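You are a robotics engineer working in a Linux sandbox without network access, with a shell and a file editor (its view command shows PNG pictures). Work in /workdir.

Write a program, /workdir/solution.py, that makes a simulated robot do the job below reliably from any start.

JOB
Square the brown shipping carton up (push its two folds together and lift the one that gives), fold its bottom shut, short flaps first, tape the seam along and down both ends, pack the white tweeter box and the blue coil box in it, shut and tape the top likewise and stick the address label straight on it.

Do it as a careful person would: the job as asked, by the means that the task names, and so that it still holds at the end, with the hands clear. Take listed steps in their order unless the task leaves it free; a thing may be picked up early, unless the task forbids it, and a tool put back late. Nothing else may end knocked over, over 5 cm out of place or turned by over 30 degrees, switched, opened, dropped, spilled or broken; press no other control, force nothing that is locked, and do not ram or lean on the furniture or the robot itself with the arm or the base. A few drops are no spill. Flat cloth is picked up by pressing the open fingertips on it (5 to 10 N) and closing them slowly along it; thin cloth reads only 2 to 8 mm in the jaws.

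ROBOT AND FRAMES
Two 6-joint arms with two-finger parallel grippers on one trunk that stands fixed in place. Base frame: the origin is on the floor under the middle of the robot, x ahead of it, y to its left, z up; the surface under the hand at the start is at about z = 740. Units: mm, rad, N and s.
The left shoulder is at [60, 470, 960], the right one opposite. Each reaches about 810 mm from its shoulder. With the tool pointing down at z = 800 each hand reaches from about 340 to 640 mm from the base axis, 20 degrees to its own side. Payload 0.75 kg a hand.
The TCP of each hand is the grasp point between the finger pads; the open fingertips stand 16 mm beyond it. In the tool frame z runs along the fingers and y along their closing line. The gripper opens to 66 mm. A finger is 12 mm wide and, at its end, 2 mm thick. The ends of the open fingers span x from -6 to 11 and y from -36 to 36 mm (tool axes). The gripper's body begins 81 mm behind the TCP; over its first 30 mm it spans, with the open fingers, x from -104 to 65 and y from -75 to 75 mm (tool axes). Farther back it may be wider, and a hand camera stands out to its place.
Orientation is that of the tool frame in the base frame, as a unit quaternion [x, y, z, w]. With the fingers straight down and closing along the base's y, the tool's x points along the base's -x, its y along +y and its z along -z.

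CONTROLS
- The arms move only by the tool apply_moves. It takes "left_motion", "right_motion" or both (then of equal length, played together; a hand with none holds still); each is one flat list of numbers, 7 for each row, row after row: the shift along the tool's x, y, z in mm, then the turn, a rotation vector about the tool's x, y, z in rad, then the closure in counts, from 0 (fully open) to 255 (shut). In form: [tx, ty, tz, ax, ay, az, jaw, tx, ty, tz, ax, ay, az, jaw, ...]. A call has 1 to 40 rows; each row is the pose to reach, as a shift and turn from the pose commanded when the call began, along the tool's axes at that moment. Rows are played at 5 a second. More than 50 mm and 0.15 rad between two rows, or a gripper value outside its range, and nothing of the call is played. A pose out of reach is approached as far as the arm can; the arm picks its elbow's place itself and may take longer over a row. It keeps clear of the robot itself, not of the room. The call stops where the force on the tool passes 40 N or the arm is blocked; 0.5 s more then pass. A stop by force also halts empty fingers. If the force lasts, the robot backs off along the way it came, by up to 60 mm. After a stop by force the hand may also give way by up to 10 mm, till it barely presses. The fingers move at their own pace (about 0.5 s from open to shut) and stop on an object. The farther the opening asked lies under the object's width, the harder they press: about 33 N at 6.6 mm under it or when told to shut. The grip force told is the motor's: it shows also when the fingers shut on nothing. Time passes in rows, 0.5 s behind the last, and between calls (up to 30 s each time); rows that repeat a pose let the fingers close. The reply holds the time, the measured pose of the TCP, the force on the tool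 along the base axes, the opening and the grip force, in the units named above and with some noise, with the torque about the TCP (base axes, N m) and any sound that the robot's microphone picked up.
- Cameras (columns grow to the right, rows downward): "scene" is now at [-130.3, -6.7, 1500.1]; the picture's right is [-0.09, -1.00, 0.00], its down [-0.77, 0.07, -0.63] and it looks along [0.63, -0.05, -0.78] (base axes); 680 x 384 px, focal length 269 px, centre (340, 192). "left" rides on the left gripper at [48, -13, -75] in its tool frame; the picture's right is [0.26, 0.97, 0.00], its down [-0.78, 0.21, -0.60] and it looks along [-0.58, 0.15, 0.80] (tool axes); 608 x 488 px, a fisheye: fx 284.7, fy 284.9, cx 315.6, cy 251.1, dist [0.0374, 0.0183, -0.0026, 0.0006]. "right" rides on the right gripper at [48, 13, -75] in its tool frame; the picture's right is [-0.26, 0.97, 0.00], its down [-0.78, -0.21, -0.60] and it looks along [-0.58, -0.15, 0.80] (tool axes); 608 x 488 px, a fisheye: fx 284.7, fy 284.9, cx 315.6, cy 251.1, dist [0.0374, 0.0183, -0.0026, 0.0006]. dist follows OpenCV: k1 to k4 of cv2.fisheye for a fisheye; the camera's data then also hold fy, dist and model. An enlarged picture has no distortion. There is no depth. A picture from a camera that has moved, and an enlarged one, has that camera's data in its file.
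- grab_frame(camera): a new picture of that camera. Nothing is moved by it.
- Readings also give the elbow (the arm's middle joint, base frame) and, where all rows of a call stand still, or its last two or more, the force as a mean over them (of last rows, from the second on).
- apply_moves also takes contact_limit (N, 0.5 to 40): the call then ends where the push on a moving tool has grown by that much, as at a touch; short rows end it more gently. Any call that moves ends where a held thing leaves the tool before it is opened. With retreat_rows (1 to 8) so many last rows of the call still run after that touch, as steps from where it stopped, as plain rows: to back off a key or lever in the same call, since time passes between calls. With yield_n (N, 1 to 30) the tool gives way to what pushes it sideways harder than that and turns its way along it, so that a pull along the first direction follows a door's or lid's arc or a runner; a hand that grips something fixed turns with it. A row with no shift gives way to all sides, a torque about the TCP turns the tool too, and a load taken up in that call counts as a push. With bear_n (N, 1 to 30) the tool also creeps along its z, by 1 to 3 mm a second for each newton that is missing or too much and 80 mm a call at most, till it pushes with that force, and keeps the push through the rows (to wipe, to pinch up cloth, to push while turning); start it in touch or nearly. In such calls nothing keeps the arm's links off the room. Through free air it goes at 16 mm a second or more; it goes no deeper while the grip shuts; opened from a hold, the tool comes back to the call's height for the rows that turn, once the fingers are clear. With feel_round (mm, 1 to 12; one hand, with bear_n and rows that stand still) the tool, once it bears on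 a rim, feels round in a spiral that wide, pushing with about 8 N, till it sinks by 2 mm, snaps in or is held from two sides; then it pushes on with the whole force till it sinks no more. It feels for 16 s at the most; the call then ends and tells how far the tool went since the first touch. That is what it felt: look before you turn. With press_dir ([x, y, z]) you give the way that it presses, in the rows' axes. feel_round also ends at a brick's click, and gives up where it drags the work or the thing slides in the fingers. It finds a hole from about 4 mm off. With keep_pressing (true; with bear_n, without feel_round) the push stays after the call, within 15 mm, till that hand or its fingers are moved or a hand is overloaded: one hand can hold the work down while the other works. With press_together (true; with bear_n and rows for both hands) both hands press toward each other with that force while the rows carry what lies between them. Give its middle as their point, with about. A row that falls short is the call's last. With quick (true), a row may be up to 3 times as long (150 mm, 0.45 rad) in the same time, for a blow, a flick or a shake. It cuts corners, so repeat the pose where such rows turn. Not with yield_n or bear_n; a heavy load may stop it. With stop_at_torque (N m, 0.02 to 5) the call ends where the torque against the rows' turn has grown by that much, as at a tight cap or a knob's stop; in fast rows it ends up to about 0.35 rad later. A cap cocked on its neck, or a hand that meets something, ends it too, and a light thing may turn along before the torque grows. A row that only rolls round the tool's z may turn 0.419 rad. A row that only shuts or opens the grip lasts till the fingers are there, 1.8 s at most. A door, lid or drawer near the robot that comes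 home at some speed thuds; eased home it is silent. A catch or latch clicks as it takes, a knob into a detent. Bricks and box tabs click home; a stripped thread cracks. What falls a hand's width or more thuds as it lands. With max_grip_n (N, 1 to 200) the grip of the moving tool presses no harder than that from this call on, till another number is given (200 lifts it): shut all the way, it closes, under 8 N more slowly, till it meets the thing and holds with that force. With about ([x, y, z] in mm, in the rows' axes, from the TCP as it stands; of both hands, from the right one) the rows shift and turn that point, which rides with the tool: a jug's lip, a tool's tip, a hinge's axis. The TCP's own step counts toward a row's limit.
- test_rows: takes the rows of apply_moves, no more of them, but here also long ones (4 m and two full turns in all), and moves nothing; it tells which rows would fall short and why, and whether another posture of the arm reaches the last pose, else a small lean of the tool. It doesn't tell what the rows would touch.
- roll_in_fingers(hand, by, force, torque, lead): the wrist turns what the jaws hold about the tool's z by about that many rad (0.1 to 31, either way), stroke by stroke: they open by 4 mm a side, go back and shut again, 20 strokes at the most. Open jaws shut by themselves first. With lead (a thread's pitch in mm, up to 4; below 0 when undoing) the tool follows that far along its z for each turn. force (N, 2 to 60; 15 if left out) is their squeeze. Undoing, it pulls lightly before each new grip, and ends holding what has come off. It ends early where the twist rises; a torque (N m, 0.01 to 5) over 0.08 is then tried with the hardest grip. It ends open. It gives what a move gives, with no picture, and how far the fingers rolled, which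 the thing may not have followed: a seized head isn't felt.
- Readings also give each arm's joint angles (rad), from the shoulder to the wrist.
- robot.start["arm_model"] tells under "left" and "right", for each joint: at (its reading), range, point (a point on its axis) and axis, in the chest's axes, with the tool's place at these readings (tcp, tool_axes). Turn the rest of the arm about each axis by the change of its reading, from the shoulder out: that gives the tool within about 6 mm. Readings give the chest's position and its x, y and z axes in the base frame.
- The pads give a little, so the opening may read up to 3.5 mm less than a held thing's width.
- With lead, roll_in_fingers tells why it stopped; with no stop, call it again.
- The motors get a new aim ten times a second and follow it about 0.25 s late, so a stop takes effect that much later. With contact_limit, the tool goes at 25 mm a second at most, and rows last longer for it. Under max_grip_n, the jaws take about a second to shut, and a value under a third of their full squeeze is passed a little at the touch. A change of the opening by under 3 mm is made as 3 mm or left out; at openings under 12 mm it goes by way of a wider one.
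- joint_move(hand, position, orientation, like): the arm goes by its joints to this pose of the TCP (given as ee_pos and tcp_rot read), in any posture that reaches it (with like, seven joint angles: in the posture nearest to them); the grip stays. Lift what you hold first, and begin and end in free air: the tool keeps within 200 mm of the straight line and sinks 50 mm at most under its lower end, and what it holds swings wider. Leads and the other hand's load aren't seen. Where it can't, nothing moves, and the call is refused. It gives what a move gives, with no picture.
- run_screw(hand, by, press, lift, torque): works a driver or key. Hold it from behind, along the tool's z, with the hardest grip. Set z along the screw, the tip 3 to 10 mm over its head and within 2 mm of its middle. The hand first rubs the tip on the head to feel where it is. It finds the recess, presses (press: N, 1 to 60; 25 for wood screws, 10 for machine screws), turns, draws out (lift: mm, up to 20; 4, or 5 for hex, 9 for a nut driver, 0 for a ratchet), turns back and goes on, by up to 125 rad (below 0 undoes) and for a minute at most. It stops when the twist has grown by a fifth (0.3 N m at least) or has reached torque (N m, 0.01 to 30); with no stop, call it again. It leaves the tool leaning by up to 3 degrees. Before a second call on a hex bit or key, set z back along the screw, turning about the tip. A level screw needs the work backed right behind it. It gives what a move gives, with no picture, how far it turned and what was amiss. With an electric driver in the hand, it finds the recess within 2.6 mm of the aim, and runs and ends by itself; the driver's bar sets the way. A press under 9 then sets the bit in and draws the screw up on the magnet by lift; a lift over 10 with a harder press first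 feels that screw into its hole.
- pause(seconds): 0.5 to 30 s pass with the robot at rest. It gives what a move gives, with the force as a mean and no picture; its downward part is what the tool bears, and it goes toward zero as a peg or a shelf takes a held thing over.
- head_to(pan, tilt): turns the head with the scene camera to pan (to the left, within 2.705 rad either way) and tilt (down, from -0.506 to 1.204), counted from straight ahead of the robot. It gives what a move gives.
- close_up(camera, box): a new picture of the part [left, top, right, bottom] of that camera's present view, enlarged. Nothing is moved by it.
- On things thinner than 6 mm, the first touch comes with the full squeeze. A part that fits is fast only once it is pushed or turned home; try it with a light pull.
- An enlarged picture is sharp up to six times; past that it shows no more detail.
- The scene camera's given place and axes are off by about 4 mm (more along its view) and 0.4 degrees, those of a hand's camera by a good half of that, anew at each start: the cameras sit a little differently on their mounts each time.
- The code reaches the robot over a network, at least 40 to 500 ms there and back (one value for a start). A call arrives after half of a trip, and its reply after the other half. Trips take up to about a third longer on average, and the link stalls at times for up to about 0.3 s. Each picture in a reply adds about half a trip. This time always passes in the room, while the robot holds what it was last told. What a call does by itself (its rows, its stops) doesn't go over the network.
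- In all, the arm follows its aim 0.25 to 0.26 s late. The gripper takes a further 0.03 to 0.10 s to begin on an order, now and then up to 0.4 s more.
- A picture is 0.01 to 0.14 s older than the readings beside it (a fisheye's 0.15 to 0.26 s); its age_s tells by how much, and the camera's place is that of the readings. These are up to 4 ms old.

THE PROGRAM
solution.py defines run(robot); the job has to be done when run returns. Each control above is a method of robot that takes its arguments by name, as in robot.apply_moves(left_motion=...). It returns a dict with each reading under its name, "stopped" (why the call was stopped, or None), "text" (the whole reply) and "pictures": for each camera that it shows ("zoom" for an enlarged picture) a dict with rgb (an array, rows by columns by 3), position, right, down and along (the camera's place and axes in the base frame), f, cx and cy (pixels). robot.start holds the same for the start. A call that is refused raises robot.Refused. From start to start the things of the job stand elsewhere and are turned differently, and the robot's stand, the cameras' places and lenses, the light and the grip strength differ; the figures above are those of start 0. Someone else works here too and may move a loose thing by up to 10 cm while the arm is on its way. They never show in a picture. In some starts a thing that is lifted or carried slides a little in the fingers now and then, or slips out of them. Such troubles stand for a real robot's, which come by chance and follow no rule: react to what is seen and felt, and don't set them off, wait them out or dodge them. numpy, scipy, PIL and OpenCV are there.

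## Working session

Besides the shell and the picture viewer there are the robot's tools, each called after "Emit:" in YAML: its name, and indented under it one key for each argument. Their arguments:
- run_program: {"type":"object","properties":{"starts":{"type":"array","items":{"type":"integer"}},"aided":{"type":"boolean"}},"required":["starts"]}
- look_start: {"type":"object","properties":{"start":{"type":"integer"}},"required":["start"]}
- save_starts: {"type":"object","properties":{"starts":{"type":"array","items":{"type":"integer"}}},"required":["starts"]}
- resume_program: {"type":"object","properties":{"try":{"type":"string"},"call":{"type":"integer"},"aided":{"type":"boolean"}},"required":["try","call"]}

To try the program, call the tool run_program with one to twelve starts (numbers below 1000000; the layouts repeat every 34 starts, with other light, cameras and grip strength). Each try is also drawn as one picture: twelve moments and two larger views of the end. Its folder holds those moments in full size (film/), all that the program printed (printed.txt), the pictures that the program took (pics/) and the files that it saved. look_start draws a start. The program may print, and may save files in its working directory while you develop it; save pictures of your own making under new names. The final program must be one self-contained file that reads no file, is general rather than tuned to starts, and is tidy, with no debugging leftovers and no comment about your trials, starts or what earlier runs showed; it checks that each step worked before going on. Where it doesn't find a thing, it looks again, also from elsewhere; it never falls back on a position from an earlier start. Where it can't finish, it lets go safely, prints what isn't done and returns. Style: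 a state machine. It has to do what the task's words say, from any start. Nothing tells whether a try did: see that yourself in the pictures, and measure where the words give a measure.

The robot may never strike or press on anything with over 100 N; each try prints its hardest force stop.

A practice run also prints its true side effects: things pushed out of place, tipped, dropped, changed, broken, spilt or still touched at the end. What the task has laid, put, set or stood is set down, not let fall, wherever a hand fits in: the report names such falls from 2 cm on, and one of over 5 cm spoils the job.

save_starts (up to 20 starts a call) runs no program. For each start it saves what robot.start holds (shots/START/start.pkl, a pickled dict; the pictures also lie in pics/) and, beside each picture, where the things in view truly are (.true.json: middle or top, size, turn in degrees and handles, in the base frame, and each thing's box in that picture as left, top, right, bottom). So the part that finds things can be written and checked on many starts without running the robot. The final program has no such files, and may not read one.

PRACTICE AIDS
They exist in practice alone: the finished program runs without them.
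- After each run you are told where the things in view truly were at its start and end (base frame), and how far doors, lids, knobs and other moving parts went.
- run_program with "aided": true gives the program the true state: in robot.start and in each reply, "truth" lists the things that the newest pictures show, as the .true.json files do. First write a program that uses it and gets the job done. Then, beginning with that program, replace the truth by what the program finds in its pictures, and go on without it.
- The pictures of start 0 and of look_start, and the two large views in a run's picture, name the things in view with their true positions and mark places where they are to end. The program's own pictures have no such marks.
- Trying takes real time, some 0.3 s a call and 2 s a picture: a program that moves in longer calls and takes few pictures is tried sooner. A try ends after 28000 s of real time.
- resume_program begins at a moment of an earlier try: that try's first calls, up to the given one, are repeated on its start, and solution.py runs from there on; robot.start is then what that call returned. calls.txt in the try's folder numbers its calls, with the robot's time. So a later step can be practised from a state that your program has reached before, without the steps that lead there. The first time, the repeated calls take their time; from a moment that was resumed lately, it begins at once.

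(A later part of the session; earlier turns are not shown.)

```bash
cd /workdir; cat tools/sf.py | head -20; grep -n "STATE pack2 490" -A62 runs/139_start283/log.txt | cut -c1-130
```

```text
"""sf.py RUN N[w].. : show saved fits (w = wire frame)"""
from lib import *
ims=[]
for n in sys.argv[2:]:
    thing,pics,others,f=loadfit(sys.argv[1],n.rstrip('w'))
    for p in pics: ims.append(fitin(wire(p,thing.model(f.values)) if n.endswith('w') else hits(p,thing.model(f.values),others),660,420))
mont(ims,2 if len(ims)<5 else 3,1 if len(ims)<5 else 0.75)
294:STATE pack2 490 t=0
295-  see 491 carton 344,-292,-90,3,1,-0,-7,90 0.99/137 lw=90 C 263,-290,792 y90 t90 I 340,-289,748
296-  see 492 tray 378,78,11 0.89/49 
297-  see 493 white 425,87,9 0.78/32 
298-  see 494 blue 338,70,-167 0.96/48 
299-  see 495 tray 378,78,11 0.78/47 
300-  m 496 l 361,145,828 lag -3,-3,-2 g26 F1,-2,5
301-  see 498 tray 381,78,11 0.90/69 
302-  m 499 l 365,145,763 lag -2,-3,-2 g26 F1,-2,6
303-  m 500 l 366,146,763 lag -1,-2,-2 g26 F6,-7,-7
304-  m 501 l 365,148,762 lag -2,0,-3 g26 F10,-10,-7
305-  m 502 l 366,149,763 lag -1,1,-2 g26 F6,-5,-7
306-  m 503 l 366,147,754 lag -2,-1,2 g26 F3,-1,4
307-  m 504 l 365,146,745 lag -2,-2,1 g26 F0,0,6
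308-  m 505 l 365,145,745 lag -3,-3,1 g6 F-0,-1,7
309-  m 506 l 351,117,746 lag 2,4,2 g6 F-8,15,5
310-  m 507 l 347,112,747 lag -2,-1,3 g18 F-8,9,4
311-  m 508 l 348,113,832 lag -1,0,2 g18 F-0,2,-10
312-  m 509 l 242,230,1022 lag 2,0,-2 g18 F8,-10,3
313-  see 510 tray 366,51,12 0.95/52 
314-  see 511 white 413,64,13 0.86/36 
315-  see 512 blue 324,44,-167 0.98/49 
316-  see 513 white 413,64,13 0.83/35 
317-STATE pack2 515 t=1181
318-  see 516 carton 344,-292,-90,2,1,-0,-7,90 0.98/132 lw=90 C 263,-290,792 y90 t90 I 340,-289,748
319-  see 517 tray 368,51,12 0.93/50 
320-  see 518 white 413,64,13 0.83/35 
321-  see 519 blue 324,44,-167 0.98/49 
322-  see 520 tray 367,51,12 0.95/52 
323-  m 521 l 345,124,821 lag -6,3,-9 g26 F-8,9,2
324-  see 523 tray 369,51,13 0.96/65 
325-  m 524 l 347,124,758 lag -7,3,-7 g26 F1,-2,6
326-  m 525 l 349,123,760 lag -5,2,-5 g26 F-6,5,-5
327-  m 526 l 351,124,760 lag -2,3,-5 g26 F-3,1,-9
328-  m 527 l 354,120,763 lag 0,0,-2 g26 F1,-0,-8
329-  m 528 l 354,122,749 lag 0,1,-3 g26 F-6,6,5
330-  m 529 l 354,121,745 lag 0,0,-2 g26 F-4,4,6
331-  m 530 l 354,119,746 lag 0,-2,-2 g6 F-3,2,6
332-  m 531 l 336,115,746 lag 0,-1,-2 g6 F14,-11,-8
333-  m 532 l 332,115,745 lag -3,-1,-2 g18 F7,-8,-8
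334-  m 533 l 332,112,828 lag -3,-4,-2 g18 F-2,2,-9
335-  m 534 l 240,231,1020 lag -0,0,-4 g18 F2,-2,-6
336-  see 535 tray 351,49,13 0.98/47 
337-  see 536 white 395,62,14 0.86/32 
338-  see 537 blue 306,41,-166 0.96/48 
339-  see 538 white 395,62,14 0.86/32 
340-  m 540 r 391,63,843 lag -4,2,-5 g66 F-18,-24,-0
341-  see 542 white 394,62,14 0.40/28 
342-  see 543 white 400,63,15 0.28/8 
343-  m 545 r 298,-736,1052 lag -2,4,8 g66 F11,-10,4
344-  see 546 white 395,62,14 0.86/32 
345-  m 548 r 396,62,842 lag 1,0,-6 g66 F-19,-24,0
346-  see 550 white 394,62,15 0.38/27 
347-  see 551 white 423,66,8 0.30/8 
348-  m 553 r 297,-736,1052 lag -3,4,8 g66 F11,-10,5
349-  see 554 white 395,62,14 0.86/32 
350-  m 556 r 399,61,844 lag 4,-1,-4 g66 F-19,-23,-1
351-  see 558 white 394,62,15 0.45/32 
352-  see 559 white 421,66,9 0.27/8 
353-  m 561 r 298,-736,1050 lag -2,4,6 g66 F9,-10,5
354-  see 562 white 395,62,14 0.86/32 
355-  m 564 r 398,59,843 lag 3,-3,-5 g66 F-18,-23,1
356-  see 566 white 394,62,14 0.41/30 
```

```bash
cd /workdir; grep -n "STATE take_label2 1173" -A42 runs/139_start276/log.txt | cut -c1-130;  grep -n "STATE stand_up" -A24 runs/139_start208/log.txt | cut -c1-150 | head -26; grep -n "STATE stand_up " -A16 runs/139_start276/log.txt | cut -c1-150
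```

```text
736:STATE take_label2 1173 t=0
737-  m 1174 l 239,228,1027 lag -1,-2,3 g60 F8,-12,4
738-  m 1175 r 296,-739,1047 lag -4,1,3 g66 F-8,10,-6
739-  see 1176 label  457,-97,10 1.00/39 
740-  see 1177 carton 314,-204,-85 0.92/146 lt=90 lw=90 C 395,-200,792 y-85 t90 I 319,-207,748
741-  see 1178 tray 295,29,80 0.87/48 
742-  see 1179 carton 314,-204,-85 0.91/145 lt=90 lw=90 C 395,-200,792 y-85 t90 I 319,-207,748
743-  m 1180 l 301,-67,935 lag -0,0,-0 g0 F-7,15,-1
744-  m 1182 r 329,-339,933 lag 2,1,-2 g0 F12,0,-1
745-  see 1185 carton 314,-205,-85 0.97/300 bb=90 bt=90 bw=90 fb=90 ft=90 lb=90 lt=90 lw=90 rt=90 rw=90 C 395,-200,792 y-85 t90 I 
746-  m 1186 l 302,-76,823 lag -0,2,-2 g0 F2,-5,7 r 329,-335,822 lag 3,-3,-3 g0 F3,-2,7
747-  m 1187 l 302,-76,823 lag -1,1,-2 g0 F-8,16,3 r 326,-334,821 lag -0,-2,-4 g0 F11,-0,-8
748-  m 1188 l 303,-77,824 lag 0,1,-1 g0 F2,-1,-7 r 326,-333,823 lag -0,-1,-2 g0 F9,1,-9
749-  m 1189 l 302,-77,824 lag -0,0,-1 g0 F3,-5,-7 r 326,-333,825 lag 0,-1,0 g0 F10,1,-9
750-  m 1190 l 304,-91,824 lag -0,0,-1 g0 F-8,19,2
751-  adv 1197 21.0 r 327,-319,824 lag 3,-8,-1 F-3,-13,1 l 305,-91,823 lag 1,0,-2 F-6,14,5
752-  m 1198 l 256,-158,822 lag 1,1,-3 g0 F9,-27,-5 r 384,-377,827 lag 2,-0,2 g0 F-13,2,2
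753-  m 1199 l 249,-151,932 lag -2,1,-3 g0 F1,2,-9 r 386,-383,940 lag 0,1,5 g0 F-1,0,-9
754-  see 1200 carton 318,-264,-61 0.92/133 bb=90 bt=90 bw=90 fb=90 ft=90 lb=90 lt=90 lw=90 rt=90 rw=90 C 390,-229,792 y-61 t90 I 
755-  see 1201 label  457,-97,10 0.00/0 
756-  m 1202 l 239,229,1025 lag -0,-1,1 g0 F8,-12,3
757-  m 1203 r 296,-738,1049 lag -4,2,5 g0 F2,-1,-7
758-  see 1205 label  457,-97,10 1.00/46 
759-  m 1206 l 397,-105,902 lag 1,3,-3 g30 F-8,21,2
760-  see 1208 label  457,-97,10 0.00/0 
761-  see 1209 label  457,-97,10 0.00/0 
762-  m 1210 l 240,230,1026 lag -0,-0,2 g30 F9,-13,4
763-  see 1211 label  457,-97,10 1.00/46 
764-  m 1212 l 396,-104,903 lag 0,3,-2 g30 F-7,22,1
765-  see 1214 label  457,-97,10 0.00/0 
766-  see 1215 label  457,-97,10 0.00/0 
767-  m 1216 l 240,229,1025 lag 0,-1,1 g30 F8,-12,3
768-  see 1217 label  457,-97,10 1.00/46 
769-  m 1218 l 395,-106,902 lag -0,1,-3 g30 F-8,21,2
770-  see 1220 label  460,-97,10 0.00/0 
771-  see 1221 label  457,-97,10 0.00/0 
772-  m 1222 l 240,229,1025 lag 0,-1,1 g30 F8,-12,3
773-  see 1223 label  457,-97,10 1.00/46 
774-  m 1224 l 395,-106,904 lag 0,1,-1 g30 F-8,23,1
775-  see 1226 label  457,-97,10 0.00/0 
776-  see 1227 label  457,-97,10 0.00/0 
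777-  m 1228 l 240,229,1025 lag -0,-1,1 g30 F9,-12,3
778-  see 1229 label  457,-97,10 1.00/46 
122:STATE stand_up 245 t=0
123-  see 246 carton 312,-327,-101,97 0.96/71 bw=86 lw=94 rw=94 C 315,-319,742 y-101 t0 I 271,-311,818
124-  m 247 r 179,-290,965 lag -3,2,2 g66 F-3,12,-2
125-  see 249 carton 312,-324,-101,96 0.87/131 bw=86 lw=94 rw=94 C 315,-319,742 y-101 t0 I 271,-311,818
126-  m 250 r 174,-287,893 lag -0,2,-0 g66 F-1,3,7
127-  m 251 r 172,-286,891 lag -2,2,-3 g66 F-3,13,-5
128-  m 252 r 173,-286,892 lag -1,2,-1 g66 F-5,10,-5
129-  m 253 r 173,-289,892 lag -0,-1,-1 g66 F-3,7,-8
130-  m 254 r 227,-299,894 lag -0,-1,1 g66 F-2,13,-5
131-  m 255 r 224,-296,919 lag 0,2,4 g3 F4,2,-13
132-  m 256 r 401,-274,1019 lag -0,-8,25 g3 F9,-1,19
133-  adv 260 12.235379822068303 r 405,-281,1009 lag 3,-14,27 F-4,-14,33
134-  m 261 r 402,-270,984 lag 1,-3,3 g30 F3,0,7
135-  m 262 r 401,-269,1064 lag -0,-2,7 g30 F-16,-7,-11
136-  m 263 r 300,-743,1042 lag -0,-3,-2 g30 F11,-12,6
137-  see 264 carton 214,-221,-89,0,-5,0,4,92 0.32/49 bb=-16 bw=94 fb=-12 ft=2 lw=86 rw=86 C 201,-220,815 y-89 t37 I 212,-220,904
138-STATE find_carton 266 t=592
139-  m 267 l 239,231,1017 lag -1,1,-7 g0 F-7,11,-4
140-  m 268 r 298,-741,1049 lag -2,-1,5 g30 F-8,9,-5
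141-  see 270 carton 214,-230,-132,-5,-1,0,-2,89 0.29/40 lw=86 rw=86 C 202,-220,815 y-90 t37 I 212,-220,903
142-  see 271 carton 264,-270,-48,93 0.40/58 lw=86 C 202,-220,815 y-90 t37 I 212,-220,903
143-  see 272 carton 246,-234,-70,89,90,-3,3,90 0.28/46 lw=86 C 202,-220,815 y-90 t37 I 212,-220,903
144-  see 273 carton 269,-225,-90,90,90,53,53,90 0.47/51 lw=86 C 202,-220,815 y-90 t37 I 212,-220,903
145-  see 274 carton 195,-223,-115,-4,-1,0,-0,89 0.32/37 lw=86 C 202,-220,815 y-90 t37 I 212,-220,903
146-  see 275 carton 264,-270,-47,93 0.39/58 lw=86 C 202,-220,815 y-90 t37 I 212,-220,903
112:STATE stand_up 221 t=0
113-  see 222 carton 315,-318,-89,94 0.94/96 bw=87 lw=93 rw=93 C 317,-317,742 y-89 t0 I 272,-318,818
114-  m 223 r 178,-313,965 lag -3,2,1 g66 F0,11,-2
115-  see 225 carton 316,-320,-89,95 0.87/207 bw=87 lw=93 rw=93 C 317,-317,742 y-89 t0 I 272,-318,818
116-  m 226 r 173,-318,893 lag -0,-0,-0 g66 F-1,4,8
117-  m 227 r 226,-316,894 lag -2,1,1 g66 F-2,-2,-2
118-  m 228 r 225,-316,918 lag 1,2,3 g4 F1,-0,-8
119-  m 229 r 401,-275,996 lag 0,-2,2 g2 F18,13,2
120-  adv 243 42.76687489902828 r 403,-275,961 lag 2,-2,9 F11,10,24
121-  m 244 r 403,-274,961 lag 2,-1,10 g30 F-3,-3,-2
122-  m 245 r 400,-273,1029 lag -1,0,2 g30 F-0,-0,-9
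123-  m 247 r 300,-744,1044 lag -0,-4,0 g30 F10,-12,6
124-  see 248 carton 324,-269,-90,0,-0,-1,-11,90 0.94/189 bb=-11 bw=90 ft=2 lw=90 rw=90 C 250,-269,866 y-90 t90 I 327,-270,911
125-STATE fold_short 248 t=0
126-  see 249 carton 325,-269,-90,0,-0,-1,-10,90 0.95/191 lw=90 rw=90 C 250,-269,866 y-90 t90 I 327,-270,911
127-  see 250 tray 306,27,78 0.95/54 
128-  see 251 white 297,-17,-103 1.00/42 
```

```bash
cd /workdir; wc -l src/*.py; cat src/e_scene.py
```

```text
   251 src/a_geometry.py
   277 src/b_vision.py
   107 src/c_things.py
   219 src/d_rig.py
   295 src/e_scene.py
   233 src/f_plans.py
   269 src/g_planner.py
   572 src/h_job.py
   157 src/z_dev.py
  2380 total


# ---------------------------------------------------------------- the scene

CARTON, PARTS_TRAY, TAPE_GUN, FEEDER, STUCK_LABEL = 'carton', 'tray', 'tape gun', 'label feeder', 'label'
WORKPLACE = vec(440, -280, TABLE)
TABLE_TOP = Solid(WORKPLACE - Z * 50, np.eye(3), block(1000, 1400, 100), None)
ROBOT_BODY = Solid(PLATFORM - vec(300, 0, 30), np.eye(3), block(600, 1200, 60), None)
PARK = {LEFT: Pose(vec(240, 230, 1040), tool(-50), OPEN), RIGHT: Pose(vec(300, -740, 1060), tool(0), OPEN)}
OVERHEAD = {LEFT: Pose(vec(310, -40, 1020), tool(-60, 50, 180), OPEN), RIGHT: Pose(vec(380, -400, 1060), tool(20, 45, 180), OPEN)}
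# Place, azimuth, tilt and roll of varied postures in which the hand cameras see the table.
POSTURES = {LEFT: [(250, 70, 940, -80, 40, 0), (360, 40, 950, -120, 40, 0), (290, 60, 920, -40, 40, 180),
                   (340, -30, 920, 10, 20, 180), (310, -30, 920, 0, 40, 0), (270, -120, 930, -90, 50, 180),
                   (420, -140, 920, -80, 50, 180)],
            RIGHT: [(270, -600, 920, 120, 30, 0), (270, -590, 900, 40, 50, 0), (350, -580, 930, 40, 40, 180),
                    (400, -180, 950, 70, 50, 180), (340, -20, 950, -10, 0, 0), (370, -70, 920, -10, 50, 180),
                    (290, -180, 920, -20, 50, 180)]}


class Thing:
    """A model, its values as last seen or expected, and how far those beyond x, y and yaw may be off. Only so many
    values are kept from a look; the others stay as expected."""

    def __init__(self, model, values, spread=(), kept=3):
        self.model, self.values, self.spread, self.kept = model, vec(*values), vec(12, 12, 6, *spread), kept

    def at(self, place):
        return Thing(self.model, [*place[:2], *self.values[2:]], self.spread[3:], self.kept)

    def update(self, seen):
        self.values = np.r_[seen[:self.kept], self.values[self.kept:]]

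    @property
    def solids(self):
        return self.model(self.values)

    @property
    def corners(self):
        return np.vstack([corners(solid) for solid in self.solids])

    @property
    def place(self):
        return at(self.values, TABLE)

    @property
    def yaw(self):
        return self.values[2]


def taped(picture, line, across):
    """Whether tape covers both sides of a line on the carton, with no three points in a row left bare. Tape is of a
    warmer colour than the card beside it."""
    def warmth(aside):
        return np.minimum(*(sample(picture, 'warm', project(picture, np.array(line) + across * aside * side)) for side in (-1, 1)))

    return np.convolve(warmth(10) - warmth(50) < 0.22, np.ones(3)).max() < 3


def gripper(pose):
    """The gripper as solids."""
    parts = [((-6, 0, -130), block(68, 152, 116)), ((-78, 0, -112), block(76, 44, 46))]
    for side, pad in ((-1, -pose.gap / 2), (1, pose.gap / 2)):
        parts += [((0, pad + side * 8, -14), block(24, 16, 56)), ((0, pad + side * 17, -56), block(56, 26, 32))]
    return [Solid(pose.place + pose.axes @ vec(*offset), pose.axes, shape, None) for offset, shape in parts]


def raised(hand, pose, z, inward):
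    """The pose lifted till its lowest point is at z, and drawn in: by so much, or as far as the arm's reach asks."""
    lift = max(z - hull(pose)[:, 2].min(), 0)
    w = wrist(hand, pose) + Z * lift
    if lift:
        inward = max(inward, norm(w[:2]) - np.sqrt(582 ** 2 - w[2] ** 2))
    return shifted(pose, Z * lift - unit(at(w, 0)) * inward)


def route(hand, start, goal, obstacles, load):
    """Poses from start to goal: up as far as needed, across by the joints, and down. The load: points in the tool's axes."""
    def clear(pose):
        return clearance(np.vstack([hull(pose), pose.place + load @ pose.axes.T]), obstacles)

    best, ends = (-np.inf, None), [(pose.place, clear(pose)) for pose in (start, goal)]
    for (out, back), z in itertools.product(((0, 0), (70, 0), (0, 70)), (0, 830, 870, 910, 950, 990, 1030, 1070)):
        a, b = raised(hand, start, z, out), raised(hand, goal._replace(gap=start.gap), z, back)
        qa, qb = inverse(hand, a), inverse(hand, b)
        n = int(np.abs((qb - qa) * vec(2.5, 2.5, 2, 1, 1, 1)).max() / 0.11) + 1
        path = [between(start, a, k / 4) for k in range(1, 4) if norm(a.place - start.place) > 1]
        path += [forward(hand, qa + (qb - qa) * k / n)._replace(gap=start.gap) for k in range(n + 1)]
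        path += [between(b, goal, k / 4) for k in range(1, 5)]
        spare = min(min(clear(pose) - min(28, *(c + 0.2 * norm(pose.place - p) for p, c in ends)), room(hand, pose) * 5)
                    for pose in path)
        best = max(best, (spare, path), key=lambda rated: rated[0])
        if spare > -3:
            break
    check(best[0] > -14, f'there is no free way for the {hand} hand')
    return best[1]


class Scene:
    """The things on the table, the looks that find them, and the hands' ways between them."""

    def __init__(self, rig):
        self.rig, self.things = rig, {}
        self.front, self.left, self.back = 220.0, 180.0, 590.0
        self.free_hands = HANDS

    def solids(self, *but):
        return [solid for name, thing in self.things.items() if name not in but for solid in thing.solids]

    def obstacles(self, *but):
        """The things, and what stands behind the work."""
        return self.solids(*but) + [Solid(vec(self.back + 100, -340, 880), np.eye(3), block(200, 460, 280), None)]

    def travel(self, hand, goal, load=TIP, **options):
        """Takes a hand through free air to the goal; after a stop it goes on slowly."""
        arm, other = self.rig.arms[hand], self.rig.arms[HANDS[hand == LEFT]]
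        for step in (40, 15, 15):
            arm.trim[:] = 0
            way = functools.partial(route, hand, obstacles=[TABLE_TOP, *self.obstacles(), *gripper(other.aim)], load=load)
            try:
                path = way(arm.aim, goal)
            except Trouble:
                aside = PARK[hand]._replace(gap=arm.aim.gap)
                path = way(arm.aim, aside) + way(aside, goal)
            with contextlib.suppress(Stopped):
                self.rig.move({hand: path}, step, 0.13, **options)
                if norm(arm.lag) < 15:
                    arm.play += arm.shortfall()[0] * [[0.08], [0.2]]
                    return
                self.rig.take_over(hand)
        raise Trouble(f'the {hand} hand is held up on its way')

    def park(self, *hands):
        for hand in hands:
            arm = self.rig.arms[hand]
            if norm(arm.aim.place - PARK[hand].place) > 1:
                self.travel(hand, PARK[hand]._replace(gap=arm.aim.gap))

    def table_edge(self):
        """The strip where the table's front edge shows; it may be as brown as the card."""
        return Solid(vec(self.front - 21, WORKPLACE[1], TABLE - 1), np.eye(3), block(48, 1400, 1), 'card')

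    def in_front(self, thing):
        """What may hide the thing, or be taken for it."""
        return ([ROBOT_BODY, self.table_edge()] + [solid for other in self.things.values() if other is not thing for solid in other.solids]
                + [solid for arm in self.rig.arms.values() for solid in gripper(arm.pose._replace(gap=arm.gap))])

    def match(self, thing, pictures, reach):
        """The thing's best fit: at its last place, or where its colours show near there."""
        others = self.in_front(thing)
        guesses = thing.values, search(pictures[0], thing.model, thing.values, reach, range(-30, 31, 6), others)
        fits = [fit(lambda values: (thing.model(values), pictures), guess, thing.spread, others) for guess in guesses]
        return max(fits, key=lambda found: found.count * found.share)

    def glance(self, name, *cameras, reach=110):
        """Looks at a thing with the hands where they are; tells whether it was seen."""
        thing = self.things[name]
        found = self.match(thing, [self.rig.look(camera, thing.corners) for camera in cameras], reach)
        if found.sure:
            thing.update(found.values)
        return found.sure

    def locate(self, name):
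        """Finds a thing with empty hands: where it was, else with the hands out of the way, else anywhere."""
        if not self.glance(name, SCENE):
            self.park(*self.free_hands)
            self.seek(name, self.things[name], turns=88)
        return self.things[name]

    def overview(self, camera):
        """A picture of the whole table; a hand goes overhead for it, and back."""
        if camera == SCENE:
            return self.rig.look(SCENE)
        self.travel(camera, OVERHEAD[camera], rest=6)
        picture = self.rig.look(camera)
        self.park(camera)
        return picture

    def sight(self, name, thing, picture, reach, turns):
        """Searches an overview for the thing and rates the find: by a close look, else by the hand camera's picture."""
        self.things[name] = thing
        thing.values = search(picture, thing.model, thing.values, reach, range(-turns, turns + 1, 8), self.in_front(thing))
        found = self.match(thing, [self.rig.look(SCENE, thing.corners)], 25)
        if not found.sure and picture['camera'] != SCENE:
            found = self.match(thing, [picture], 25)
        thing.update(found.values)
        return found.share ** 2 * found.count * found.sure

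    def seek(self, name, *ways, reach=160, turns=180):
        """Looks for a thing that rests in one of these ways, and gives the number of that way. It looks near the last
        place, then all over the table; with the scene camera, then from above with the hand cameras."""
        hands = sorted(self.free_hands, key=lambda hand: norm(OVERHEAD[hand].place - ways[0].place))
        for picture in map(self.overview, (SCENE, *hands)):
            for middle, radius in ((ways[0].place, reach), (WORKPLACE, 480)):
                finds = [way.at(middle) for way in ways]
                ratings = [self.sight(name, thing, picture, radius, turns) for thing in finds]
                self.things[name] = finds[np.argmax(ratings)] if max(ratings) else ways[0]
                if max(ratings):
                    return np.argmax(ratings)
        raise Trouble(f'the {name} cannot be found')

    def measure(self, hand, held, solids_at):
        """Where a held thing is from the pose that the hand aims at, as the scene camera and the right one see it."""
        aim, errors = self.rig.arms[hand].aim, self.rig.arms[RIGHT].errors

        def moved(values):
            return Pose(values[:3] + matrix(values[3:6]) @ held.place, matrix(values[3:6]) @ held.axes)

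        def solids(values):
            return solids_at(aim.place + aim.axes @ moved(values).place, aim.axes @ moved(values).axes)

        def model(values):
            return solids(values), [far, corrected(near, errors + np.pad(values[6:], (0, 7)))]

        far, near = self.rig.look(SCENE, skeleton(solids(np.zeros(6)))), self.rig.look(RIGHT)
        fits = (fit(model, np.eye(11)[4] * pivot, [8, 8, 8, 0.12, 0.12, 0.004] + [0.006] * 5, self.in_front(None), (40, 25, 14, 8, 5, 4))
                for pivot in (0, 0.2, -0.2, 0.4))
        found = best(fits, lambda found: found.share, 0.5)[1]
        check(found.share > 0.3 and found.count >= 20, f'the {hand} hand has lost what it held')
        return moved(found.values)

    def reach_for(self, name, planner):
        """Takes the hands to the start of the plan for a thing, and follows the thing if it is moved meanwhile."""
        thing = self.locate(name)
        for _ in range(4):
            plan, before = planner(thing.values), thing.values
            for hand, poses in plan.items():
                self.travel(hand, poses[0], rest=4)
            if not (self.glance(name, SCENE, *plan) or self.glance(name, SCENE)):
                self.park(*self.free_hands)
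                self.locate(name)
            elif apart(thing.values, before) < 12:
                return offset(plan, dict.fromkeys(plan, at(thing.values - before, 0)))
        raise Trouble(f'the {name} does not stay in its place')

    def survey(self):
        """Finds the job's things and the table's edges."""
        self.seek('blue', Thing(functools.partial(box, 'blue'), (WORKPLACE[0] - 80, 0, 0)))
        self.seek('white', Thing(functools.partial(box, 'white'), self.things['blue'].values))
        self.seek(PARTS_TRAY, Thing(tray, (self.things['blue'].values + self.things['white'].values) / 2))
        self.seek(CARTON, Thing(flat_carton, (*WORKPLACE[:2], 0)))
        self.face_carton()
        self.seek(TAPE_GUN, Thing(resting_gun, self.things[CARTON].place * vec(1, 1, 0) - Y * 320))
        self.seek(FEEDER, Thing(feeder, self.things[PARTS_TRAY].place * vec(1, 1, 0) + X * 150), turns=80)
        self.find_edges()

    def face_carton(self):
        """The flat carton's outline is the same either way round; the slots between its flaps tell the way."""
        carton = self.things[CARTON]
        picture = self.rig.look(SCENE, carton.corners)
        grid = np.stack(np.meshgrid(np.arange(-60.0, 61), np.r_[-115:-65:4, 65:115:4], [12.0], indexing='ij'), -1)
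        pixels = project(picture, carton.place + grid.reshape(-1, 3) @ turn(Z, carton.yaw).T)
        light = sample(picture, 'light', pixels).reshape(grid.shape[:2]).mean(1)
        if light[85:106].min() - light[70:].mean() < light[15:36].min() - light[:51].mean():
            carton.values[2] += 180
        carton.values[2] = wrap(carton.yaw + 90) - 90

    def find_edges(self):
        """How far the table's top shows toward the robot and to the left, and how far the things reach back."""
        half, cell = 130, 5
        plain = from_above(self.rig.look(SCENE), 'white', WORKPLACE, half, cell) > 0.5
        x, y = (WORKPLACE[:2] + np.arange(-half, half + 1)[:, None] * cell).T
        self.front = x[(x < 400) & (plain[:, (-760 < y) & (y < 60)].mean(1) < 0.15)].max(initial=200) + cell
        self.left = y[(y > 40) & (plain[(self.front < x) & (x < 620)].mean(0) < 0.15)].min(initial=200) - cell
        self.back = max(self.back, self.things[CARTON].corners[:, 0].max())

    def calibrate(self):
        """Fits the things' places, the joints' offsets and the cameras' mounts to pictures from many postures."""
        things, pictures = list(self.things.values()), []
        for hand in HANDS:
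            for posture in POSTURES[hand]:
                self.travel(hand, Pose(vec(*posture[:3]), tool(*posture[3:]), OPEN), rest=6)
                pictures.append(self.rig.look(hand))
            self.park(hand)
        pictures += [self.rig.look(SCENE, self.things[name].corners) for name in (CARTON, PARTS_TRAY, TAPE_GUN, FEEDER)]

        postures = sum(picture['camera'] in HANDS for picture in pictures)
        parts = np.cumsum([36, 3 * len(things)])

        def model(values):
            errors, places, play = np.split(values, parts)
            errors = dict(zip((*HANDS, SCENE), errors.reshape(3, 12)))
            play = np.pad(play.reshape(-1, 5), ((0, len(pictures) - postures), (0, 7)))
            return ([solid for thing, own in zip(things, places.reshape(-1, 3)) for solid in thing.model(own)],
                    [corrected(picture, errors[picture['camera']] + own) for picture, own in zip(pictures, play)])

        arm = np.r_[np.radians([0.7, 0.7, 0.7, 2, 1.5, 2.5]), [2.5] * 3, [0.0045] * 3]
        head = np.r_[[1e-6] * 6, [4] * 3, [0.005] * 3]
        found = fit(model, np.r_[np.zeros(36), np.ravel([thing.values for thing in things]), np.zeros(5 * postures)],
                    np.r_[arm, arm, head, [12, 12, 3] * len(things), [0.002] * 5 * postures], (), (30, 20, 12, 8, 5, 4))
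        check(found.share > 0.6, 'the pictures do not agree')
        for hand, errors in zip(HANDS, found.values[:24].reshape(2, 12)):
            self.rig.arms[hand].recalibrate(errors)
        self.rig.head_errors = found.values[24:36]
        for thing, values in zip(things, found.values[36:parts[1]].reshape(-1, 3)):
            thing.values = values
```

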